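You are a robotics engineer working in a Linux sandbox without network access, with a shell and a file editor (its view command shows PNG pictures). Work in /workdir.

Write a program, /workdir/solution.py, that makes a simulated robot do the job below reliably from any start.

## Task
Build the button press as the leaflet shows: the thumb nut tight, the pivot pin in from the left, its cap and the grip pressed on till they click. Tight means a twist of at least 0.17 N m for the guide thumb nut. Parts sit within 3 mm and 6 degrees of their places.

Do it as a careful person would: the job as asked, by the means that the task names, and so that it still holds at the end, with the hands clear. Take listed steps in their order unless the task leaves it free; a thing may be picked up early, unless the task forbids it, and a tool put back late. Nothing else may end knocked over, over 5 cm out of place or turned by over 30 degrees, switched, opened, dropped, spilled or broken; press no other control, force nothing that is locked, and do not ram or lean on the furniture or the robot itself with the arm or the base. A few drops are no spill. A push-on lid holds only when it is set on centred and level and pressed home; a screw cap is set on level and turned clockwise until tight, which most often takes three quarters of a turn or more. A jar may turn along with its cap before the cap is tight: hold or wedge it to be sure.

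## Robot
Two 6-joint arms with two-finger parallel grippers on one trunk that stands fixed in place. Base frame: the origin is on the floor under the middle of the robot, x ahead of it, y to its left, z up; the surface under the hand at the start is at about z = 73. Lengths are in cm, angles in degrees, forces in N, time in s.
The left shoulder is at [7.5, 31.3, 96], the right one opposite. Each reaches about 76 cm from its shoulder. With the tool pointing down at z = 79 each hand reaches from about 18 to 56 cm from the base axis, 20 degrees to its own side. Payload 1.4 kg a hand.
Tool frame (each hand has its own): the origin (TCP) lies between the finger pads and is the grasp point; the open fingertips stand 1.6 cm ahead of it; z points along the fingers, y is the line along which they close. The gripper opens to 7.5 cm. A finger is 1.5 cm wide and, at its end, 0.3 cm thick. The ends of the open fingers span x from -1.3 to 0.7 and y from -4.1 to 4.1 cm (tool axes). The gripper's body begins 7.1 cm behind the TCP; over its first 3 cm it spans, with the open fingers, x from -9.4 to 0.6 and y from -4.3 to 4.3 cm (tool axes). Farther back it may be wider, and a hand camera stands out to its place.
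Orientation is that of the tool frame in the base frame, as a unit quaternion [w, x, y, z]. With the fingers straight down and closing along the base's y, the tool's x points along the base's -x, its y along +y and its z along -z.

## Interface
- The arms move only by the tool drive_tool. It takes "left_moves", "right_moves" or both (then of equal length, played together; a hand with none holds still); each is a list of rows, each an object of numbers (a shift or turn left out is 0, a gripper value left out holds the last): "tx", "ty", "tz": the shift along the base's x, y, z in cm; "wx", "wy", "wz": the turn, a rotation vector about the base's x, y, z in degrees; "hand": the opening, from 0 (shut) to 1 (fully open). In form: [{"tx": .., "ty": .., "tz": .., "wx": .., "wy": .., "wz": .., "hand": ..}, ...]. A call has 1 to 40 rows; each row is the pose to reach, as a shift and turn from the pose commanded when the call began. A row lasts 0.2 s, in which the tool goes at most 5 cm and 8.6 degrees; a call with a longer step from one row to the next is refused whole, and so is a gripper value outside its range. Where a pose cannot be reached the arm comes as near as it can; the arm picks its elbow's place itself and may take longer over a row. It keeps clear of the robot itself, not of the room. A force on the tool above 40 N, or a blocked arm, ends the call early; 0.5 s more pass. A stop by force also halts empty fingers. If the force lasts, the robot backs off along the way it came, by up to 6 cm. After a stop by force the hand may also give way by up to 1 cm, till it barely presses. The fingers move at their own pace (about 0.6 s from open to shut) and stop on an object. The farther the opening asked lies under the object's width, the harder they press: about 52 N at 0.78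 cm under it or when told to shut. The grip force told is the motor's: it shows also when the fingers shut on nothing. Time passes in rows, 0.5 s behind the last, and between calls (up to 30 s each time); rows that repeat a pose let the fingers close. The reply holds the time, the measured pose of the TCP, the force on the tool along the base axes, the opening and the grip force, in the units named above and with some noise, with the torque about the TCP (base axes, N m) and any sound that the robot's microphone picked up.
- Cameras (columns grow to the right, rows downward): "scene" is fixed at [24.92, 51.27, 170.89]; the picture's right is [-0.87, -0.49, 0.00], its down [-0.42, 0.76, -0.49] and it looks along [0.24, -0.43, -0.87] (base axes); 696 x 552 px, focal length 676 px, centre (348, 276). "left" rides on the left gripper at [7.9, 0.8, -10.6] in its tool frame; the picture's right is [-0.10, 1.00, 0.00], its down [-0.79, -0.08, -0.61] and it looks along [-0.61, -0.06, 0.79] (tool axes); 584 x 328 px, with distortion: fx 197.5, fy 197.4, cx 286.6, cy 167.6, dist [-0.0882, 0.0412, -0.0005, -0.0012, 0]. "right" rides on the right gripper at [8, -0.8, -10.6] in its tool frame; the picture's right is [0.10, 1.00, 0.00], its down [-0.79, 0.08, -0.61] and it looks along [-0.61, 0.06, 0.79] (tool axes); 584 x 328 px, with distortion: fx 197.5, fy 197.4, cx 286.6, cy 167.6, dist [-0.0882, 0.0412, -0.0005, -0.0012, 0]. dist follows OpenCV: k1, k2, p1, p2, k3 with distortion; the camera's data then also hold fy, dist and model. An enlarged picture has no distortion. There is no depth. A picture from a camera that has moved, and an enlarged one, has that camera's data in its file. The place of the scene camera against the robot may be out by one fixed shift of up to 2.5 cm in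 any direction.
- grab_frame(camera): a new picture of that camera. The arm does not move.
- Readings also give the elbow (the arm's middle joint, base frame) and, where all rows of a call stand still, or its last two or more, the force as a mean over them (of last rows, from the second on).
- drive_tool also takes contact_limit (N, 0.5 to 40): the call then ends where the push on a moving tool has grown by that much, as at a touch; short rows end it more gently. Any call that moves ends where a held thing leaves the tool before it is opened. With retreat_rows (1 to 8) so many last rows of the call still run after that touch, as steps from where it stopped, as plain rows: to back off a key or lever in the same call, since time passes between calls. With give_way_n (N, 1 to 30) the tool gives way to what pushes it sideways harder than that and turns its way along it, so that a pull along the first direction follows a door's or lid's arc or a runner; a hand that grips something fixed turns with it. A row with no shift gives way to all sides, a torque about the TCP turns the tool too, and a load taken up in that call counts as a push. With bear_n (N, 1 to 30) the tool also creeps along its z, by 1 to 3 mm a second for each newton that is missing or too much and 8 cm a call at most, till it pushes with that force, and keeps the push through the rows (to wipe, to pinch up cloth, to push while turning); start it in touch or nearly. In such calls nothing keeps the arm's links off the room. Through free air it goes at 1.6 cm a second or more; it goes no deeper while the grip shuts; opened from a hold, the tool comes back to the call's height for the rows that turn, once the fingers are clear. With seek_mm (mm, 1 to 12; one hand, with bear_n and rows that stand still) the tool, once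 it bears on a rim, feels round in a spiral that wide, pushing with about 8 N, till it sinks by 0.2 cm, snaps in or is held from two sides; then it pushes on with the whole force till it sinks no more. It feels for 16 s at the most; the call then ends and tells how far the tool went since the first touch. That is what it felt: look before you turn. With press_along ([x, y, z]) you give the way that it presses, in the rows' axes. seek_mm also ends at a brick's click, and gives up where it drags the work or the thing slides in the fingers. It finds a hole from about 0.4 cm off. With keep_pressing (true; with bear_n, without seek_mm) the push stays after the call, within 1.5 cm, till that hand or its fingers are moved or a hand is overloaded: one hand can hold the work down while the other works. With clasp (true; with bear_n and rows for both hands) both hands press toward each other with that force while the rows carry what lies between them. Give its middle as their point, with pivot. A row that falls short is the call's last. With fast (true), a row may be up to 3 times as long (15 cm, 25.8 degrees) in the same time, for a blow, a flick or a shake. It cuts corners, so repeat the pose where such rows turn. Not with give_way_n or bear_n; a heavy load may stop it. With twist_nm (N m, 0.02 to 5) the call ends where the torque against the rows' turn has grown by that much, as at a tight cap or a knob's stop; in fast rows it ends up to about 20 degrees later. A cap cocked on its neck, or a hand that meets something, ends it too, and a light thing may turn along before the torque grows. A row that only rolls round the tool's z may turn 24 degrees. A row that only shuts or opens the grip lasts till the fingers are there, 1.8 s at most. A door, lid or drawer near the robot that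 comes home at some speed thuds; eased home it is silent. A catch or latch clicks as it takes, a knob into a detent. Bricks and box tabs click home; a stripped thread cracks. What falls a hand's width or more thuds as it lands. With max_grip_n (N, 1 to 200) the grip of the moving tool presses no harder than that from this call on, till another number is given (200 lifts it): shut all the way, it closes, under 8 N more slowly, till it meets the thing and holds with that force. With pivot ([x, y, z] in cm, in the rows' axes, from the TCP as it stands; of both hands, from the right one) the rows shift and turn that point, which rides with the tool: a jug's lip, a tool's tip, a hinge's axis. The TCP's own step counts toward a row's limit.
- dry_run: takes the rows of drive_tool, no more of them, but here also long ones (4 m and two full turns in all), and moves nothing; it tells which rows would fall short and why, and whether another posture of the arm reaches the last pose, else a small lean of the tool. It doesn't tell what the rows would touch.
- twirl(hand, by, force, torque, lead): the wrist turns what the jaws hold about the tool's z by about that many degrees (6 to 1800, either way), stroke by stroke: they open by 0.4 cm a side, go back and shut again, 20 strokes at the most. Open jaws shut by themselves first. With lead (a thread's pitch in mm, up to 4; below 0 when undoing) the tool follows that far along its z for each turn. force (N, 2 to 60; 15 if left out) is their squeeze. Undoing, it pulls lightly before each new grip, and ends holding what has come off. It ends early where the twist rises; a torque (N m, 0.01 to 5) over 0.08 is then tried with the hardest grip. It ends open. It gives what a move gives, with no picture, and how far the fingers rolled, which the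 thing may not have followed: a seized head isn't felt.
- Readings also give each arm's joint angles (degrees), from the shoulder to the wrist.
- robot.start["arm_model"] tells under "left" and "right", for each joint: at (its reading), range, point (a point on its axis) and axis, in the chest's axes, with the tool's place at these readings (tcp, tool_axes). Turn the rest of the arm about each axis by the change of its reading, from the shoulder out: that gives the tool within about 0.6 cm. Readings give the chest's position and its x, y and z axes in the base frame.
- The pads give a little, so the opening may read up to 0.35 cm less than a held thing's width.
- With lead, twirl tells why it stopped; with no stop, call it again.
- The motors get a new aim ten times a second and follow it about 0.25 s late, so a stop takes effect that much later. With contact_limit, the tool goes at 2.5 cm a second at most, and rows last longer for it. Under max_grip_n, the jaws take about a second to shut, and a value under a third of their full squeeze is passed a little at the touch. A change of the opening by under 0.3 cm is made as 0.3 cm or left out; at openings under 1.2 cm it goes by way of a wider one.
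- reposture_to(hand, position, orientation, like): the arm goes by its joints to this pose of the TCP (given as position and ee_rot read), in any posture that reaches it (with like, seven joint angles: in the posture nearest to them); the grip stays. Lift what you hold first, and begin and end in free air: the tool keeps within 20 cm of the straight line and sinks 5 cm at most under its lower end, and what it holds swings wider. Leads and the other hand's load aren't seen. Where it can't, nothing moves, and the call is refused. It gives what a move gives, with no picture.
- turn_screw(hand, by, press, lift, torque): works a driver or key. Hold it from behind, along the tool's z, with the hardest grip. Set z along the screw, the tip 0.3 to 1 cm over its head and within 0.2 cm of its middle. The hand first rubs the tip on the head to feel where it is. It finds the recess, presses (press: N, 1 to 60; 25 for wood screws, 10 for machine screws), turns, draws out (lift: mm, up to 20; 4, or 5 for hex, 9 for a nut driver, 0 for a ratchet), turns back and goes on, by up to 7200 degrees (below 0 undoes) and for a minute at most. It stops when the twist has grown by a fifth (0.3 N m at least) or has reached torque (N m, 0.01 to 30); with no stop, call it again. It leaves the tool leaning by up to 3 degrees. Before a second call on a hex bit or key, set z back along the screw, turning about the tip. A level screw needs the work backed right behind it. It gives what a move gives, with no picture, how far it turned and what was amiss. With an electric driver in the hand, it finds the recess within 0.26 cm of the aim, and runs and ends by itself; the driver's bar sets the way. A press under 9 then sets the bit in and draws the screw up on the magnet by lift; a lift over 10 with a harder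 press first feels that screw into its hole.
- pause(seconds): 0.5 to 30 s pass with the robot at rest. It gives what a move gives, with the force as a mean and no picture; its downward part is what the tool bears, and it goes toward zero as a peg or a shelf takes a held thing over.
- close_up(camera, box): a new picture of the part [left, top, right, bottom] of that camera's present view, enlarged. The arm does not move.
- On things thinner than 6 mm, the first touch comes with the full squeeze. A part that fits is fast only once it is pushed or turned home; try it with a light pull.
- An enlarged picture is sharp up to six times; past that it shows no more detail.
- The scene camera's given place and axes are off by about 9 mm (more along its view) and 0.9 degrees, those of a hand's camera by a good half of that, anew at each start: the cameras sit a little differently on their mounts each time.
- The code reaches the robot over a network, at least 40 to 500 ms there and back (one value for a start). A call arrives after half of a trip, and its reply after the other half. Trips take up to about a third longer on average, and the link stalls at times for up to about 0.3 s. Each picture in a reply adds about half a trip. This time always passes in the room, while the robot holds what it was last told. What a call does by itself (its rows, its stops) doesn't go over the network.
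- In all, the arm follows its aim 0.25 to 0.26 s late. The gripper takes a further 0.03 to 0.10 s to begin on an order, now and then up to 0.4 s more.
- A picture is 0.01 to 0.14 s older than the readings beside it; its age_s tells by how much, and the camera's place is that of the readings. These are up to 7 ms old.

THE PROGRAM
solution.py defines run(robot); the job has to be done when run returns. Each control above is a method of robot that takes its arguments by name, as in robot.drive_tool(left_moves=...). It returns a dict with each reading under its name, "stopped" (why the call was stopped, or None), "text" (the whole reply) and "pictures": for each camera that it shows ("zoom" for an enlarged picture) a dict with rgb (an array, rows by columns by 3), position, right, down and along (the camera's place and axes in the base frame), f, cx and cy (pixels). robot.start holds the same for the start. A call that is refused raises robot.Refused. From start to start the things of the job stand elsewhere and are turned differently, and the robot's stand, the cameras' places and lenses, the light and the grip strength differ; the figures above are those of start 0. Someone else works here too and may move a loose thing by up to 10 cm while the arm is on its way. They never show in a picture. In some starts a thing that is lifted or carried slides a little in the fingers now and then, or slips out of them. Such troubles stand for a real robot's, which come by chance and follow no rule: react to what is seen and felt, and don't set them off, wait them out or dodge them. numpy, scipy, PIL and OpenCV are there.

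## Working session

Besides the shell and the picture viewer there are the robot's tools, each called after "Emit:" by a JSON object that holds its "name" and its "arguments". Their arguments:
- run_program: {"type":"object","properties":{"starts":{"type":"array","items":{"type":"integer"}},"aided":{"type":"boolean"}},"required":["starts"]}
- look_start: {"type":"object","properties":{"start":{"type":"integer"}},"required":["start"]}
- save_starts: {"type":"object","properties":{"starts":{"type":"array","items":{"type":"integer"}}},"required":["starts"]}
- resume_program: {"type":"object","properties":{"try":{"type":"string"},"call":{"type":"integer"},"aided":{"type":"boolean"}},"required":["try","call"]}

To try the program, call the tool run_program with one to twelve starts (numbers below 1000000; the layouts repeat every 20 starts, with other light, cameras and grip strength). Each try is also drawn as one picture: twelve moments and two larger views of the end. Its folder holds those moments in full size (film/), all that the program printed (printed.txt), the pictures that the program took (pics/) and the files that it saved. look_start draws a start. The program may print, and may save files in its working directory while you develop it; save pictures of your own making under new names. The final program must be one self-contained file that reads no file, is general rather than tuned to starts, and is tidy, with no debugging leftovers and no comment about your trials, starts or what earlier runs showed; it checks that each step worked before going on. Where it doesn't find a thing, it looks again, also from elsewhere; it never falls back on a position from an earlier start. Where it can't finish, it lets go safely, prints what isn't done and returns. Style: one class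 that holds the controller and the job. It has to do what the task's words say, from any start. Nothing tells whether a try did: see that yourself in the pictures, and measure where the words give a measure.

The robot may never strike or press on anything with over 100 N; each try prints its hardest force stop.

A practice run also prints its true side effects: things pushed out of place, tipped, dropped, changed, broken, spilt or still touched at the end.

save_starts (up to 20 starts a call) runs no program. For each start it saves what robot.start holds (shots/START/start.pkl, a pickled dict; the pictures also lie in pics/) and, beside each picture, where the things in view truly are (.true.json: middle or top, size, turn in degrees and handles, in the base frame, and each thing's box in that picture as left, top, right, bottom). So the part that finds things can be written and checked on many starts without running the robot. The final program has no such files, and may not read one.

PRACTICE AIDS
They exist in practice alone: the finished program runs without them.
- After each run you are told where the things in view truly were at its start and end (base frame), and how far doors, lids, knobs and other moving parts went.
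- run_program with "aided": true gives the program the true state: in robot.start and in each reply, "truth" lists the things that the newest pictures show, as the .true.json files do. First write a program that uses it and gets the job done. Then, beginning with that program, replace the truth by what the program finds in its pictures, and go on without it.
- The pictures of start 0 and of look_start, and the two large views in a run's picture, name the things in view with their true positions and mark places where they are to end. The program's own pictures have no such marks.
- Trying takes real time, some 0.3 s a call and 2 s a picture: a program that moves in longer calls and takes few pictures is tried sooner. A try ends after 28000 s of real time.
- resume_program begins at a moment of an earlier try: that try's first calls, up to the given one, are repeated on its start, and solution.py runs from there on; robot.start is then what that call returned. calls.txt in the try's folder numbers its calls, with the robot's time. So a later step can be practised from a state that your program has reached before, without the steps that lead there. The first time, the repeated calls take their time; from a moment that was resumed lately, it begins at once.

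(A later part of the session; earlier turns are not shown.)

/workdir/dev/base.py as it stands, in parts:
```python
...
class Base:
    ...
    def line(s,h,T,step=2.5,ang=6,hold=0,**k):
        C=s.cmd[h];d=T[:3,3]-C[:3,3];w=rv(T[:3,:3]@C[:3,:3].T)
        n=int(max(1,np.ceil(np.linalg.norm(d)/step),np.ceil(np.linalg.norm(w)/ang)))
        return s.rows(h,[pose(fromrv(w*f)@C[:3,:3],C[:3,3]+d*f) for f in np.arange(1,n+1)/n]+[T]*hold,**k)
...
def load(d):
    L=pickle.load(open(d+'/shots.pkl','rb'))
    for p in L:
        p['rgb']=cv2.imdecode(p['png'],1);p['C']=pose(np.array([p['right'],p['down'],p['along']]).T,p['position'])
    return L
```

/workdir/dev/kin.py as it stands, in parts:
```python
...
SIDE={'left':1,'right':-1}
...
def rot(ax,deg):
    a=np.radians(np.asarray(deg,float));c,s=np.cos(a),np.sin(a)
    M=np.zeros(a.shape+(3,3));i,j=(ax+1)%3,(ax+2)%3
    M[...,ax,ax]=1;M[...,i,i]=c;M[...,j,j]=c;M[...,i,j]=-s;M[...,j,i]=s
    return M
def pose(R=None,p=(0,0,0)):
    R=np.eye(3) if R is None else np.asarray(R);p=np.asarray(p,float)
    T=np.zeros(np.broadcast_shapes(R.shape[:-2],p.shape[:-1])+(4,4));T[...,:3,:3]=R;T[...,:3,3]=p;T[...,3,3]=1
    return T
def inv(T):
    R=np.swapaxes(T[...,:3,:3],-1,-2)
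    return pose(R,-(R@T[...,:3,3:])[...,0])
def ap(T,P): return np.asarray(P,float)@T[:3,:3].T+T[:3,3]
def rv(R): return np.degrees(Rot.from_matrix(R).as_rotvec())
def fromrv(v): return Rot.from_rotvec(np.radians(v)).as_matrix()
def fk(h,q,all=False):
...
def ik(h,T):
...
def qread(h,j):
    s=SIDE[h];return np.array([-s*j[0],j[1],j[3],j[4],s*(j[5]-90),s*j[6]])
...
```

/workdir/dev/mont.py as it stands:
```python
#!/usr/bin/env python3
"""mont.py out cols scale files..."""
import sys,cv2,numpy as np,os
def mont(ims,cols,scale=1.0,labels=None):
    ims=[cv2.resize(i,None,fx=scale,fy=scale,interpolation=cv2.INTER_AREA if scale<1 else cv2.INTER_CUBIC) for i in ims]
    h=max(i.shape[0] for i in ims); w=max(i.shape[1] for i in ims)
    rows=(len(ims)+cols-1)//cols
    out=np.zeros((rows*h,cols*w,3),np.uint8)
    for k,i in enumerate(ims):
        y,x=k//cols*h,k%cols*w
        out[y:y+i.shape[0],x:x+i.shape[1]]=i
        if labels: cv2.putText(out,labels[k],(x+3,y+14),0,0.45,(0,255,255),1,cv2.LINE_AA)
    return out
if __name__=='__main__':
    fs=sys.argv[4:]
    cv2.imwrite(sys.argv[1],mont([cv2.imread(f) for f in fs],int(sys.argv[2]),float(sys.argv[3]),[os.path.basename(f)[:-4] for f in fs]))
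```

```bash
cd /workdir; cat > /tmp/k.py <<'E'
import sys; sys.path.insert(0,'dev')
from base import *
from scipy.optimize import least_squares
D=[d for d in pickle.load(open('/tmp/D.pkl','rb')) if d['sc']>.45]
def grav(h,q):
    T,S,E,J,W=fk(h,q,True)
    Rz=rot(2,q[0]);y=Rz[:,1];R4=Rz@rot(1,q[1]+q[2]+q[3]-180)
    ax=[np.array([0,0,1.]),y,y,y,R4[:,0],-T[:3,2]];pt=[S,S,E,J,W,W]
    ms=[(1,1.4,(S+E)/2),(2,1.0,(E+J)/2),(3,.45,(J+W)/2),(4,.4,W),(5,.7,ap(T,(-3.5,0,-10)))]
    return np.array([sum(ax[i]@np.cross((c-pt[i])/100,[0,0,-9.81*m]) for k,m,c in ms if k>=i) for i in range(6)])
for d in D:
    d['q']=ik(d['h'],d['T'])[0];d['g']=grav(d['h'],d['q']);d['X']=inv(d['T'])@d['C0']
def nud(d): return pose(fromrv(d[3:]),d[:3])
def run(names,show=True):
    sz=dict(off=6,cam=6,flex=6,scale=6,base=6,sin=12)
    sg=dict(off=[3]*6,cam=[.5]*3+[.6]*3,flex=[2]*6,scale=[.03]*6,base=[.5]*6,sin=[1]*12)
    def unpack(x):
        P={};i=6
        for h in SIDE:
            P[h]={k:np.zeros(n) for k,n in sz.items()}
            for k in names: P[h][k]=x[i:i+sz[k]];i+=sz[k]
        return P
    def res(x,raw=False):
        P=unpack(x);R=[];Fm=D[0]['F']@nud(x[:6])
        for d in D:
            p=P[d['h']];q=d['q'];b=pose(None,[6,30*SIDE[d['h']],96])
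            C=b@nud(p['base'])@inv(b)@fk(d['h'],q+p['off']+p['flex']*d['g']+p['scale']*q+p['sin'][:6]*np.sin(np.radians(q))+p['sin'][6:]*np.cos(np.radians(q)))@d['X']@nud(p['cam'])
            M=inv(inv(d['C'])@d['F'])@inv(C)@Fm
            M=pose(None,[0,-3,-14])@M@pose(None,[0,3,14])
            R.append(np.r_[M[:3,3]/.07,rv(M[:3,:3])/.2])
        if raw: return np.array(R)*([.07]*3+[.2]*3)
        return np.r_[np.ravel(R),x[:6]/[.1,.1,.05,.05,.05,.5],*[P[h][k]/sg[k] for h in SIDE for k in names]]
    x=least_squares(res,np.zeros(6+2*sum(sz[k] for k in names)),loss='soft_l1').x
    r=res(x,True);print(names,'rms',np.sqrt((r**2).mean(0)).round(3))
    if show:
        P=unpack(x);print(' F',x[:6])
        for h in SIDE: print(' ',h,{k:P[h][k].round(3 if k=='scale' else 2).tolist() for k in names})
    return r
run(['off']);run(['off','cam']);r=run(['off','cam','flex']);run(['off','cam','flex','scale']);run(['off','cam','flex','base']);run(['off','cam','flex','sin'])
print(np.c_[r,[d['g'] for d in D]][:,:].round(2))
E
python /tmp/k.py
```

```text
['off'] rms [0.17 0.15 0.09 0.18 0.23 0.23]
 F [-1.2   0.28 -0.11  0.11  0.05 -0.06]
  left {'off': [-0.62, 0.5, -1.27, -1.23, 1.18, -4.78]}
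  right {'off': [-0.16, 0.37, 0.08, -2.36, -1.59, 0.13]}
['off', 'cam'] rms [0.06 0.11 0.05 0.13 0.2  0.23]
 F [-0.97 -0.14 -0.27  0.01 -0.02 -0.1 ]
  left {'off': [-0.55, 0.74, -0.62, -1.98, 1.21, -5.0], 'cam': [0.3, -0.01, -0.51, -0.14, -0.2, -0.14]}
  right {'off': [0.22, 0.02, 0.16, -2.18, -1.46, -0.29], 'cam': [0.15, -0.29, 0.2, 0.13, -0.08, -0.11]}
['off', 'cam', 'flex'] rms [0.07 0.11 0.04 0.15 0.2  0.23]
 F [-0.89 -0.11 -0.22  0.02 -0.03 -0.11]
  left {'off': [-0.6, 0.47, -0.91, -1.95, 1.2, -4.97], 'cam': [0.29, -0.01, -0.5, -0.1, -0.19, -0.14], 'flex': [0.0, 0.01, 0.07, 0.08, 0.39, 0.13]}
  right {'off': [0.25, -0.45, -0.14, -2.12, -1.47, -0.31], 'cam': [0.15, -0.31, 0.19, 0.14, -0.07, -0.1], 'flex': [0.0, 0.04, 0.06, 0.24, 0.13, 0.5]}
['off', 'cam', 'flex', 'scale'] rms [0.06 0.1  0.04 0.12 0.17 0.21]
 F [-1.04 -0.06 -0.05  0.01 -0.02 -0.16]
  left {'off': [-0.35, -1.83, -1.74, -1.28, 1.24, -5.08], 'cam': [0.35, -0.1, -0.25, -0.06, -0.23, -0.18], 'flex': [0.0, 0.33, -0.05, -0.09, 2.15, -0.32], 'scale': [0.007, -0.029, 0.011, 0.002, 0.014, -0.001]}
  right {'off': [0.07, -1.28, -1.5, -0.89, -1.47, -0.17], 'cam': [0.09, -0.36, 0.3, 0.13, -0.06, -0.06], 'flex': [0.0, 0.15, 0.18, -0.46, 0.59, 0.38], 'scale': [0.002, -0.008, 0.004, -0.009, 0.004, -0.001]}
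['off', 'cam', 'flex', 'base'] rms [0.06 0.11 0.04 0.13 0.16 0.18]
 F [-0.04 -0.01 -0.01  0.   -0.01 -0.09]
  left {'off': [-0.39, 0.55, -0.23, -2.27, 1.2, -5.02], 'cam': [0.31, -0.1, -0.52, -0.14, -0.26, -0.16], 'flex': [0.0, 0.03, 0.05, 0.19, 1.26, -0.39], 'base': [-0.86, -0.22, 0.29, -0.26, -0.54, -0.01]}
  right {'off': [0.1, 0.02, 0.14, -2.37, -1.42, -0.18], 'cam': [0.09, -0.39, 0.29, 0.17, 0.01, -0.01], 'flex': [-0.0, 0.03, 0.05, 0.3, 0.94, 0.08], 'base': [-0.99, 0.16, 0.3, 0.1, -0.52, 0.0]}
['off', 'cam', 'flex', 'sin'] rms [0.06 0.1  0.04 0.11 0.17 0.21]
 F [-1.04 -0.07 -0.05  0.01 -0.01 -0.17]
  left {'off': [-0.54, -1.48, -0.47, -1.64, 1.33, -4.99], 'cam': [0.36, -0.1, -0.28, -0.09, -0.25, -0.19], 'flex': [0.0, 0.25, -0.1, 0.05, 1.58, -0.39], 'sin': [0.32, -1.16, 0.0, 0.35, 0.61, -0.07, 0.15, 0.11, -0.66, 0.12, -0.09, -0.15]}
  right {'off': [0.58, -1.32, -0.91, -1.41, -1.6, -0.26], 'cam': [0.1, -0.35, 0.33, 0.12, -0.06, -0.07], 'flex': [0.0, 0.13, 0.18, -0.59, 0.47, 0.4], 'sin': [0.06, -0.22, -0.29, -0.33, 0.24, -0.02, -0.55, 0.12, -0.14, 0.62, 0.11, 0.18]}
[[-0.11 -0.01 -0.01 -0.01  0.05  0.47  0.    6.26  5.44  1.14  0.04  0.05]
 [ 0.02  0.02  0.04 -0.05  0.17  0.56  0.    6.81  5.36  0.71  0.25 -0.04]
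 [ 0.04 -0.05 -0.02  0.05 -0.06 -0.05  0.    6.75  5.67  0.72 -0.04  0.02]
 [-0.06  0.01 -0.05 -0.24 -0.15  0.01  0.    9.39  5.45  0.43 -0.25  0.03]
 [ 0.14 -0.11  0.07 -0.05  0.26 -0.13  0.    4.46  5.15  0.9  -0.23  0.05]
 [ 0.08  0.18  0.   -0.21 -0.05 -0.12  0.    8.68  5.5   0.48 -0.21  0.03]
 [ 0.07  0.29  0.04  0.09 -0.19 -0.05  0.    7.62  4.41  1.25  0.06  0.05]
 [ 0.01  0.02 -0.04 -0.12 -0.07 -0.    0.    6.36  5.75  0.88 -0.1   0.03]
 [ 0.09  0.07 -0.01 -0.04 -0.06 -0.15  0.    6.61  5.74  0.71 -0.17  0.04]
 [-0.05  0.02 -0.03 -0.16  0.18  0.15  0.    7.8   5.9   0.98  0.   -0.04]
 [ 0.01 -0.07 -0.   -0.35 -0.09  0.34  0.    6.7   5.33  0.62 -0.27  0.04]
 [ 0.02 -0.02  0.07  0.17  0.1   0.07  0.    8.46  5.6   0.58 -0.02  0.02]
 [-0.01  0.03  0.    0.15  0.02  0.02  0.    8.96  5.27  0.2   0.21 -0.02]
 [-0.09 -0.02  0.01 -0.02 -0.04  0.28  0.    7.22  5.79  0.88  0.1   0.04]
 [-0.03 -0.08  0.04 -0.04  0.13  0.49  0.   10.53  5.27  0.25  0.2  -0.02]
 [-0.06 -0.01 -0.01  0.04 -0.18 -0.19  0.    9.1   5.69  0.67  0.1   0.01]
 [-0.04  0.38 -0.   -0.06 -0.04  0.07  0.    9.95  5.73  0.67  0.18  0.04]
 [ 0.01  0.05  0.02  0.07  0.31 -0.39  0.    6.3   5.29  0.28 -0.28  0.04]
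 [ 0.04  0.    0.1  -0.06 -0.03 -0.05  0.    7.    5.21  0.14 -0.19  0.  ]
 [-0.18  0.04 -0.01 -0.17 -0.02 -0.26  0.    6.16  5.63  0.65 -0.12 -0.03]
 [-0.01  0.03  0.    0.04 -0.24  0.33  0.    8.21  4.97 -0.03 -0.24  0.03]
 [ 0.   -0.1   0.01 -0.09  0.05 -0.07  0.    4.57  5.69  0.8  -0.12 -0.03]
 [-0.07  0.02 -0.01  0.1   0.46 -0.45  0.    5.35  5.59  0.71 -0.21  0.04]
 [ 0.06  0.03  0.1   0.12 -0.15  0.15  0.    4.57  5.61  0.94 -0.04 -0.03]
 [ 0.01 -0.11 -0.05  0.2  -0.05  0.1   0.    3.71  5.6   0.98  0.01 -0.04]
 [-0.   -0.14 -0.01 -0.07 -0.01  0.    0.    8.11  5.61  0.61 -0.1  -0.03]
 [-0.    0.    0.07 -0.08 -0.01 -0.24  0.    3.03  5.01  0.95 -0.17 -0.04]
 [-0.03  0.09 -0.03  0.49 -0.74  0.21  0.    4.88  5.54  0.71  0.09 -0.03]
 [-0.   -0.03 -0.05 -0.18  0.33  0.21  0.   10.06  5.13  0.23  0.14  0.01]
 [ 0.16 -0.11 -0.01  0.12 -0.12 -0.04  0.    7.15  5.09  0.23 -0.21  0.01]
 [-0.07  0.04  0.01 -0.07  0.19 -0.29  0.    3.93  5.28  1.13 -0.03 -0.05]
 [-0.04  0.23  0.06  0.2  -0.12 -0.03  0.    4.87  5.46  0.81 -0.06 -0.02]
 [ 0.01  0.02 -0.03  0.22  0.13  0.09  0.    3.37  5.16  0.94  0.19 -0.05]
 [ 0.05 -0.03 -0.01 -0.07  0.01 -0.17  0.    5.47  5.3   0.52 -0.19 -0.02]
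 [-0.03  0.06  0.03 -0.03  0.07 -0.16  0.    8.31  5.15  0.08 -0.2   0.02]
 [-0.02  0.06  0.   -0.01 -0.04 -0.06  0.    2.66  5.77  0.97  0.08 -0.04]
 [ 0.09 -0.07 -0.02  0.14  0.07  0.    0.    4.95  5.51  0.76 -0.06 -0.01]
 [ 0.08 -0.22 -0.02 -0.15  0.2  -0.08  0.   10.98  5.2   0.13 -0.23 -0.01]
 [ 0.03 -0.09 -0.04 -0.03  0.17  0.1   0.    8.92  5.45  0.38  0.12  0.02]]
```

```bash
cd /workdir; python - <<'E'
import sys; sys.path.insert(0,'dev')
from base import *
from mont import mont
L=load('runs/011_start4')
print([p['tag'] for p in L][:22])
cv2.imwrite('/tmp/a.png',mont([p['rgb'][...,::-1] for p in L if p['tag'] in('g0','g90','g-90')][:3]+[p['rgb'][...,::-1] for p in L if p['tag'] in('fing',)][1:4],3,.75))
E
```

```text
['g0', 'f0', 'g90', 'f90', 'g-90', 'f-90', 'g0', 'f0', 'g90', 'f90', 'g-90', 'f-90', 'fing', 'fingw', 'fing', 'fingw', 'fing', 'fingw', 'fing', 'fingw', 'frame', 'frame']
```

View /tmp/a.png

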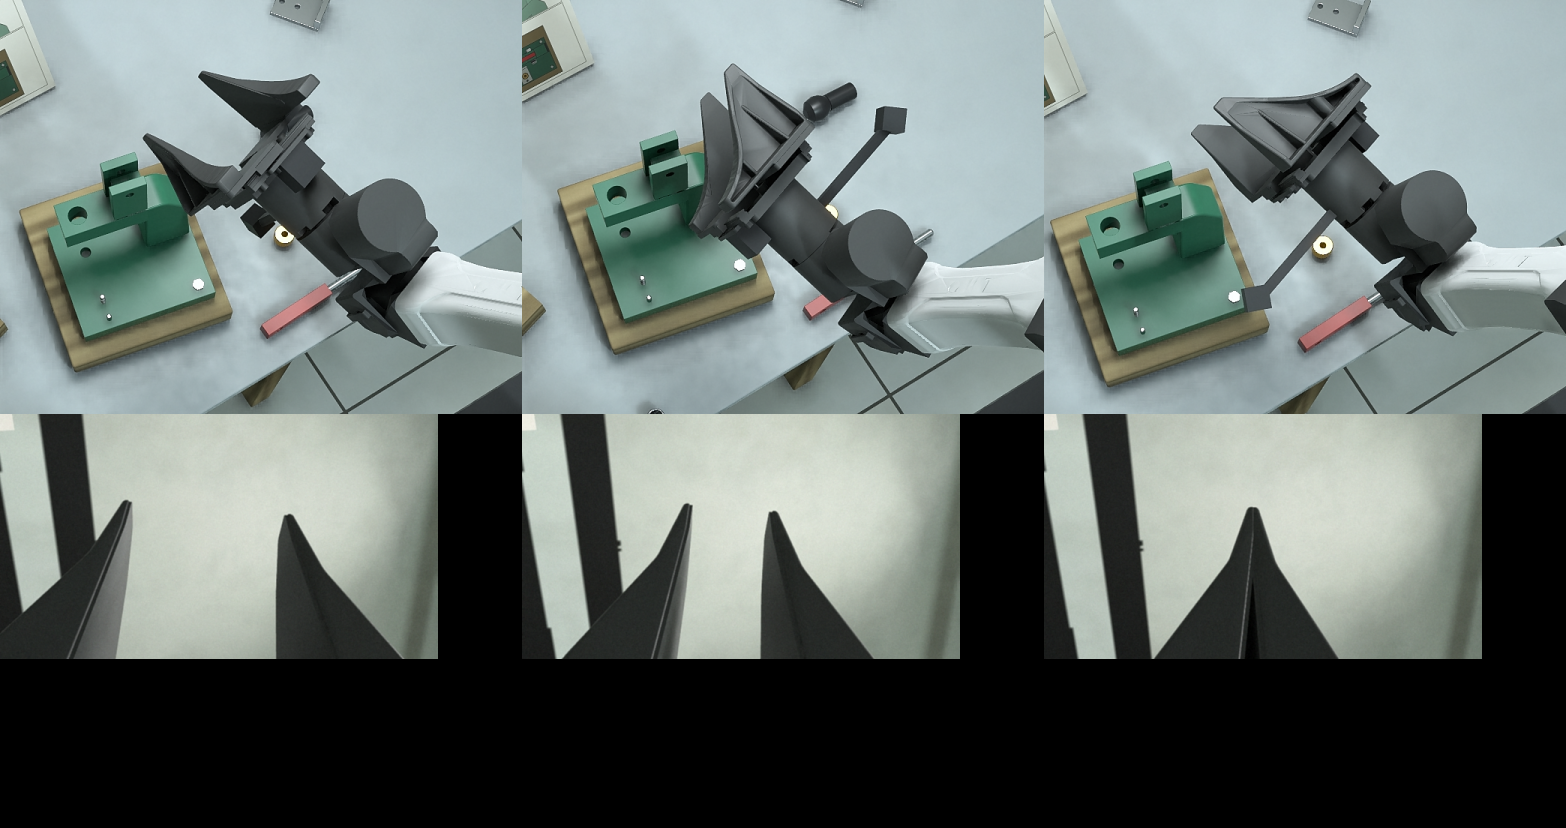

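```bash
cd /workdir; cat > dev/lay.py <<'E'
import json,glob,numpy as np,cv2
def truth(n):
    T={}
    for f in sorted(glob.glob(f'/workdir/shots/{n}/pics/*.true.json')):
        d=json.load(open(f));d=d if isinstance(d,list) else d.get('things',d)
        for t in d: T[t['name']]=t
    return T
if __name__=='__main__':
    from mont import mont
    ims=[]
    for n in range(20):
        T=truth(n);im=np.full((230,390,3),255,np.uint8)
        P=lambda p:(int((60-p[1])*3),int((95-p[0])*3))
        for k,t in T.items():
            c=t.get('centre',t.get('middle'));s=t['size'];a=np.radians(t.get('yaw',t.get('turn',0)) or 0)
            R=np.array([[np.cos(a),-np.sin(a)],[np.sin(a),np.cos(a)]])
            pts=np.array([P(c[:2]+R@np.array([x*s[0],y*s[1]])/2) for x,y in[(-1,-1),(1,-1),(1,1),(-1,1)]])
            col={'press frame':(0,140,0),'die block':(0,100,200),'press lever':(0,0,255)}.get(k,(0,0,0))
            cv2.polylines(im,[pts],True,col,1)
            if k=='press frame': cv2.line(im,P(c),P(c[:2]+R@[0,-10]),col,2)
            elif k!='die block': cv2.putText(im,k.split()[-1][:3],P(c),0,.35,(200,0,0),1)
        for y in(-30,30): cv2.ellipse(im,P((6,y)),(159,159),0,180,360,(200,200,200),1)
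        cv2.putText(im,str(n),(3,15),0,.6,(0,0,255),2);cv2.rectangle(im,(0,0),(389,229),(0,0,0),1);ims.append(im)
    cv2.imwrite('/tmp/a.png',mont(ims,4));print(sorted({k for n in range(20) for k in truth(n)}));print(truth(0)['press frame'])
E
cd dev; python lay.py
```

```text
['black coat button', 'blue coat button', 'die block', 'edge guide', 'guide bush', 'guide thumb nut', 'lever grip', 'lower die', 'new waist', 'pink coat button', 'pivot cap', 'pivot pin', 'press frame', 'press lever', 'press ram', 'return spring', 'shallow button tray', 'teal coat button', 'torn waist']
{'name': 'press frame', 'centre': [53.7, 4.1, 85.1], 'size': [21.5, 20.5, 24.2], 'yaw': -170.0, 'tilt': 0, 'foot_top_z': [73.0, 97.1], 'box': [247, 161, 416, 348]}
```

View /tmp/a.png

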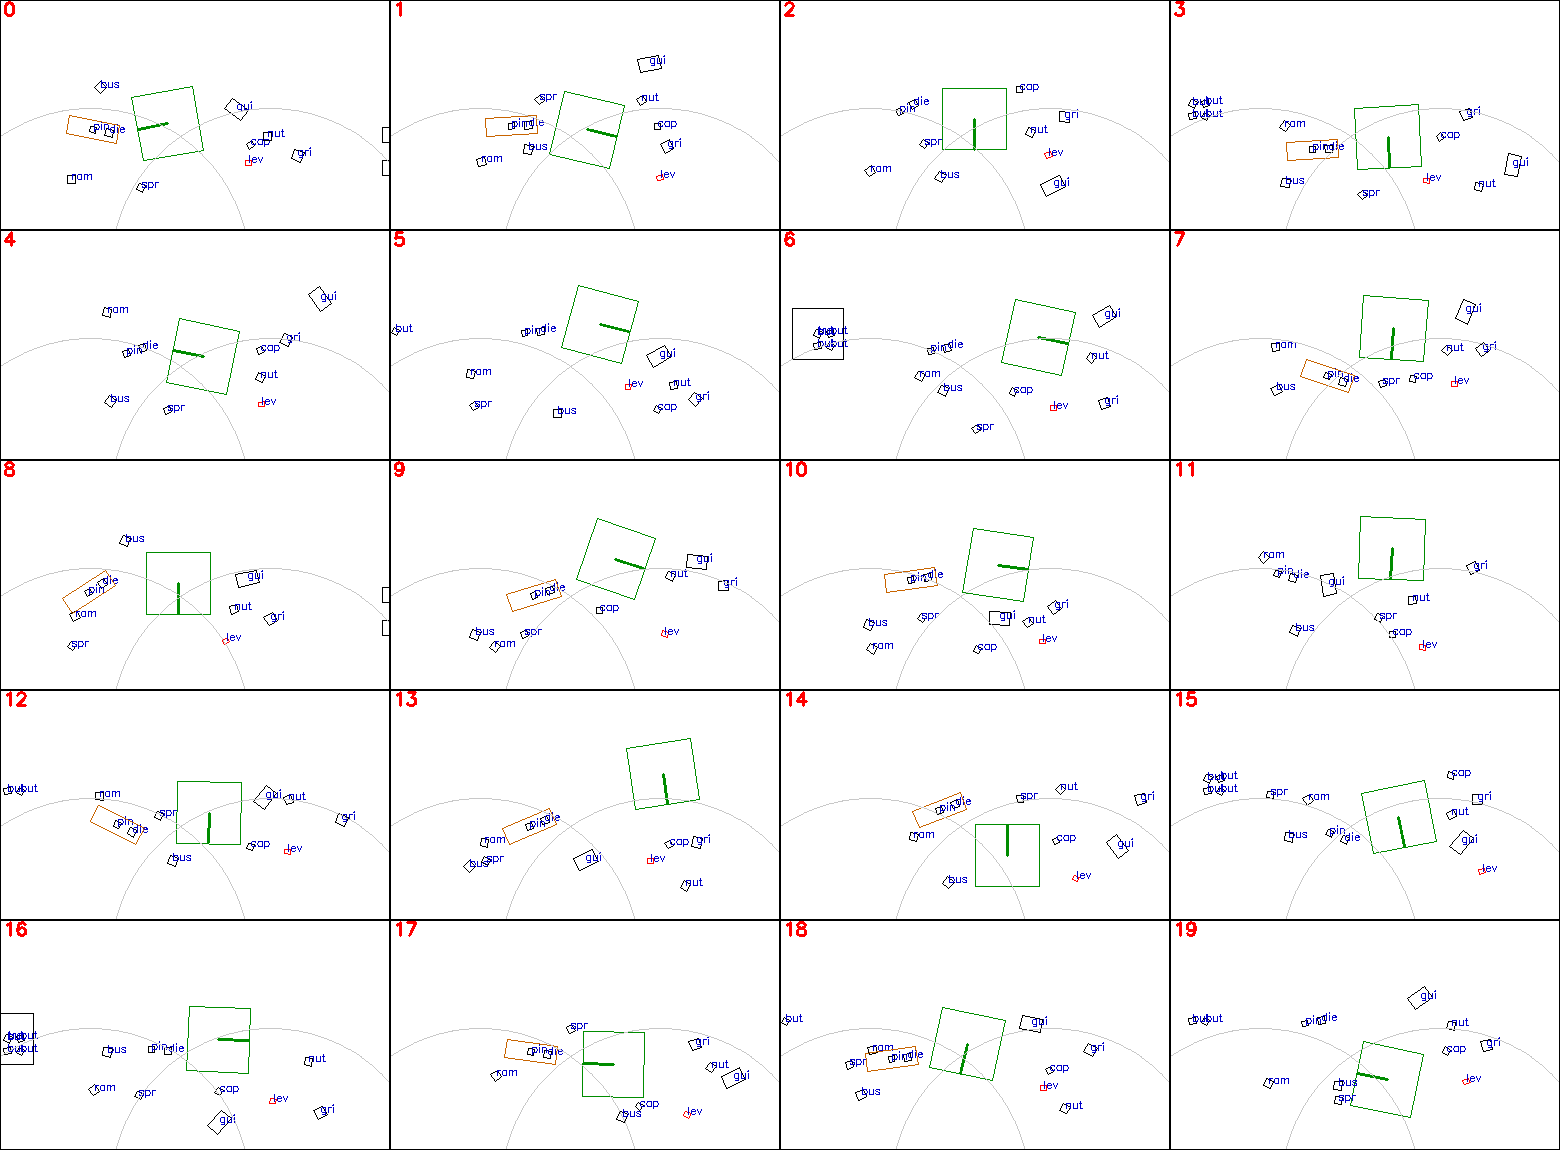

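```bash
cd /workdir; python - <<'E'
import sys; sys.path.insert(0,'dev')
from base import *
for n in (0,3,7,13):
    s=pickle.load(open(f'shots/{n}/start.pkl','rb'))
    p=s['pictures']['left']
    print(s['chest position'],s['left_position'],s['left_ee_rot'],s['left_joint angles'],{k:(np.array(v).tolist()) for k,v in p.items() if k!='rgb'} if n==0 else (p['f'],p['dist'][:2]))
    for h in SIDE:
        p=s['pictures'][h];T=pose(Rot.from_quat(np.roll(s[h+'_ee_rot'],-1)).as_matrix(),s[h+'_position']);X=inv(T)@pose(np.array([p['right'],p['down'],p['along']]).T,p['position'])
        print('  ',h,X[:3,3],rv(X[:3,:3]),ik(h,T)[0]-qread(h,s[h+'_joint angles']))
print(s.keys())
L=load('runs/011_start4');print({k:np.array(v).tolist() for k,v in L[30].items() if k in('position','right','f','cx','cy','age_s')})
log=pickle.load(open('runs/007_start0/log.pkl','rb'));print(len(log))
for l in log[:40:2]: print(l['h'],l['q'].round(0),(ik(l['h'],l['cmd'])[0]-ik(l['h'],l['T'])[0]),l['F'])
E
```

```text
[-0.01, -0.01, 96.0] [24.04, 48.71, 99.02] [-0.002, -0.003, 1.0, 0.005] [-39.5, 4.2, 0.0, 97.9, 77.6, 90.6, -39.2] {'position': [16.11, 49.25, 109.69], 'right': [0.092, 0.9957, 0.0124], 'down': [0.7895, -0.0805, 0.6085], 'along': [0.6069, -0.0462, -0.7935], 'f': 197.5, 'cx': 286.6, 'cy': 167.6, 'fy': 197.4, 'dist': [-0.0882, 0.0412, -0.0005, -0.0012, 0.0], 'model': 'radial', 'age_s': 0.131}
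   left [  7.97   0.69 -10.63] [-28.59 -31.28  91.84] [ 0.03  0.02  0.05  0.05 -0.01  0.02]
   right [  7.93  -0.89 -10.61] [-30.69 -27.65  81.09] [-0.01 -0.05  0.08 -0.06 -0.06 -0.01]
[-0.01, -0.01, 96.0] [27.92, 43.04, 100.69] [-0.009, -0.001, 1.0, -0.002] [-26.3, 5.8, 0.0, 92.6, 82.6, 90.2, -26.1] (197.5, array([-0.09,  0.04]))
   left [  7.83   0.73 -10.62] [-28.52 -31.25  91.8 ] [-0.07  0.06 -0.1   0.07  0.05 -0.01]
   right [  7.82  -0.76 -10.6 ] [-30.57 -27.64  81.18] [-0.01  0.03  0.05 -0.06  0.1   0.02]
[0.0, 0.0, 96.0] [30.83, 12.85, 98.71] [0.002, 0.0, 1.0, -0.004] [30.2, 14.4, 0.0, 86.7, 78.5, 89.6, 30.2] (197.5, array([-0.09,  0.04]))
   left [  7.91   0.64 -10.61] [-28.28 -31.55  91.66] [-0.06 -0.12  0.11 -0.03  0.12  0.06]
   right [  7.9   -0.9  -10.58] [-30.46 -27.94  81.03] [-0.07 -0.02 -0.03  0.08  0.02  0.03]
[0.02, -0.02, 96.0] [26.43, 6.93, 99.29] [0.004, 0.003, 1.0, -0.012] [42.5, 13.6, 0.0, 86.4, 78.8, 89.2, 42.3] (197.5, array([-0.09,  0.04]))
   left [  8.07   0.85 -10.62] [-28.46 -31.45  91.66] [-0.08  0.01 -0.09  0.01  0.09 -0.05]
   right [  8.07  -0.75 -10.61] [-30.57 -27.71  81.11] [ 0.07 -0.1   0.04 -0.   -0.04  0.03]
dict_keys(['stopped', 'text', 't', 'left_position', 'left_ee_rot', 'left_ft_force', 'left_torque', 'left_finger_gap', 'left_gripper_force', 'left_joint angles', 'left_elbow', 'right_position', 'right_ee_rot', 'right_ft_force', 'right_torque', 'right_finger_gap', 'right_gripper_force', 'right_joint angles', 'right_elbow', 'chest position', 'chest axes', 'pictures', 'arm_model'])
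{'position': [31.56, 17.08, 105.07], 'right': [0.7725, 0.2312, 0.5915], 'f': 475.8, 'cx': 291.3, 'cy': 194.0, 'age_s': 0.04}
53
right [ -4.   6. 122.  27.   1.   3.] [-0.13  0.65 -0.03 -0.39  0.63  0.11] [-1.7 -1.2  2.1]
right [ -4.   6. 122.  27.   1.   3.] [-0.13  0.6  -0.28 -0.11  0.54  0.25] [-1.93  0.1  -0.16]
right [ -4.   7. 123.  27.   1.   3.] [-0.32 -0.84  0.08 -0.19  0.69  0.39] [ 3.66  0.22 -0.22]
right [ -4.   6. 124.  26.   1.   3.] [-0.25 -0.21 -0.92  0.4   0.65  0.33] [-1.72  0.29 -1.23]
right [ -4.   7. 122.  26.   1.   3.] [-0.34  0.64 -0.88  0.93  0.6   0.45] [-2.67  0.92 -0.5 ]
right [ -4.   7. 122.  26.   1.   3.] [-0.32 -0.61  0.58  0.5   0.61  0.43] [2.58 0.26 0.37]
right [ -4.   7. 122.  26.   1.   3.] [ 0.    0.06 -0.6   0.52  0.36  0.04] [-2.22  0.1  -0.87]
right [ -4.   7. 121.  27.   1.   3.] [-0.55  0.46 -0.65  0.88  0.71  0.75] [-2.83  0.65 -0.78]
right [ -3.   7. 121.  27.   1.   3.] [ 0.17 -1.12  0.75  0.46  0.29 -0.11] [ 2.73 -0.91 -0.64]
right [ -4.   7. 122.  27.   1.   3.] [-0.25 -1.02  0.38 -0.33  0.41  0.27] [3.23 0.45 0.22]
right [ -4.   7. 122.  27.   1.   3.] [-0.34  0.56 -0.41 -0.75  0.57  0.44] [-2.79  0.92  0.23]
right [ -4.   7. 122.  27.   1.   3.] [ 0.11 -0.27  0.52 -0.53  0.33 -0.07] [ 1.24 -0.46  0.77]
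right [ -3.   6. 123.  27.   1.   3.] [-0.34 -0.99  0.5  -0.26  0.35  0.49] [3.77 0.34 0.26]
right [-21.  34.  98.  28.   1.  31.] [-0.4   0.5  -0.35  0.58 -0.41  0.33] [-5.3  3.   1. ]
right [-22.  45.  98.  18.   0.  32.] [-0.53  5.31  0.79 -3.39 -0.75  1.  ] [-5.97  5.36 18.69]
right [-20.  47.  94.  23.  -3.  31.] [-0.94  3.99  1.   -6.21  1.46 -0.03] [-5.96  5.05 17.04]
right [-21.  42. 106.   9.  -1.  32.] [-0.86  4.8   2.3  -5.11  2.33  0.92] [-3.22  4.35 22.9 ]
right [-22.  43. 102.  14.   1.  33.] [-0.86  6.45  1.16 -7.18  2.43  1.15] [-8.86  6.04 24.57]
right [-20.  44. 102.  12.  -4.  31.] [-0.98  7.13  2.45 -8.21  0.97  0.07] [-5.09  7.16 30.94]
right [-18.  45.  99.  16.  -8.  30.] [ 0.13  4.98  0.41 -5.05  2.11 -0.1 ] [-6.09  3.52 18.1 ]
```

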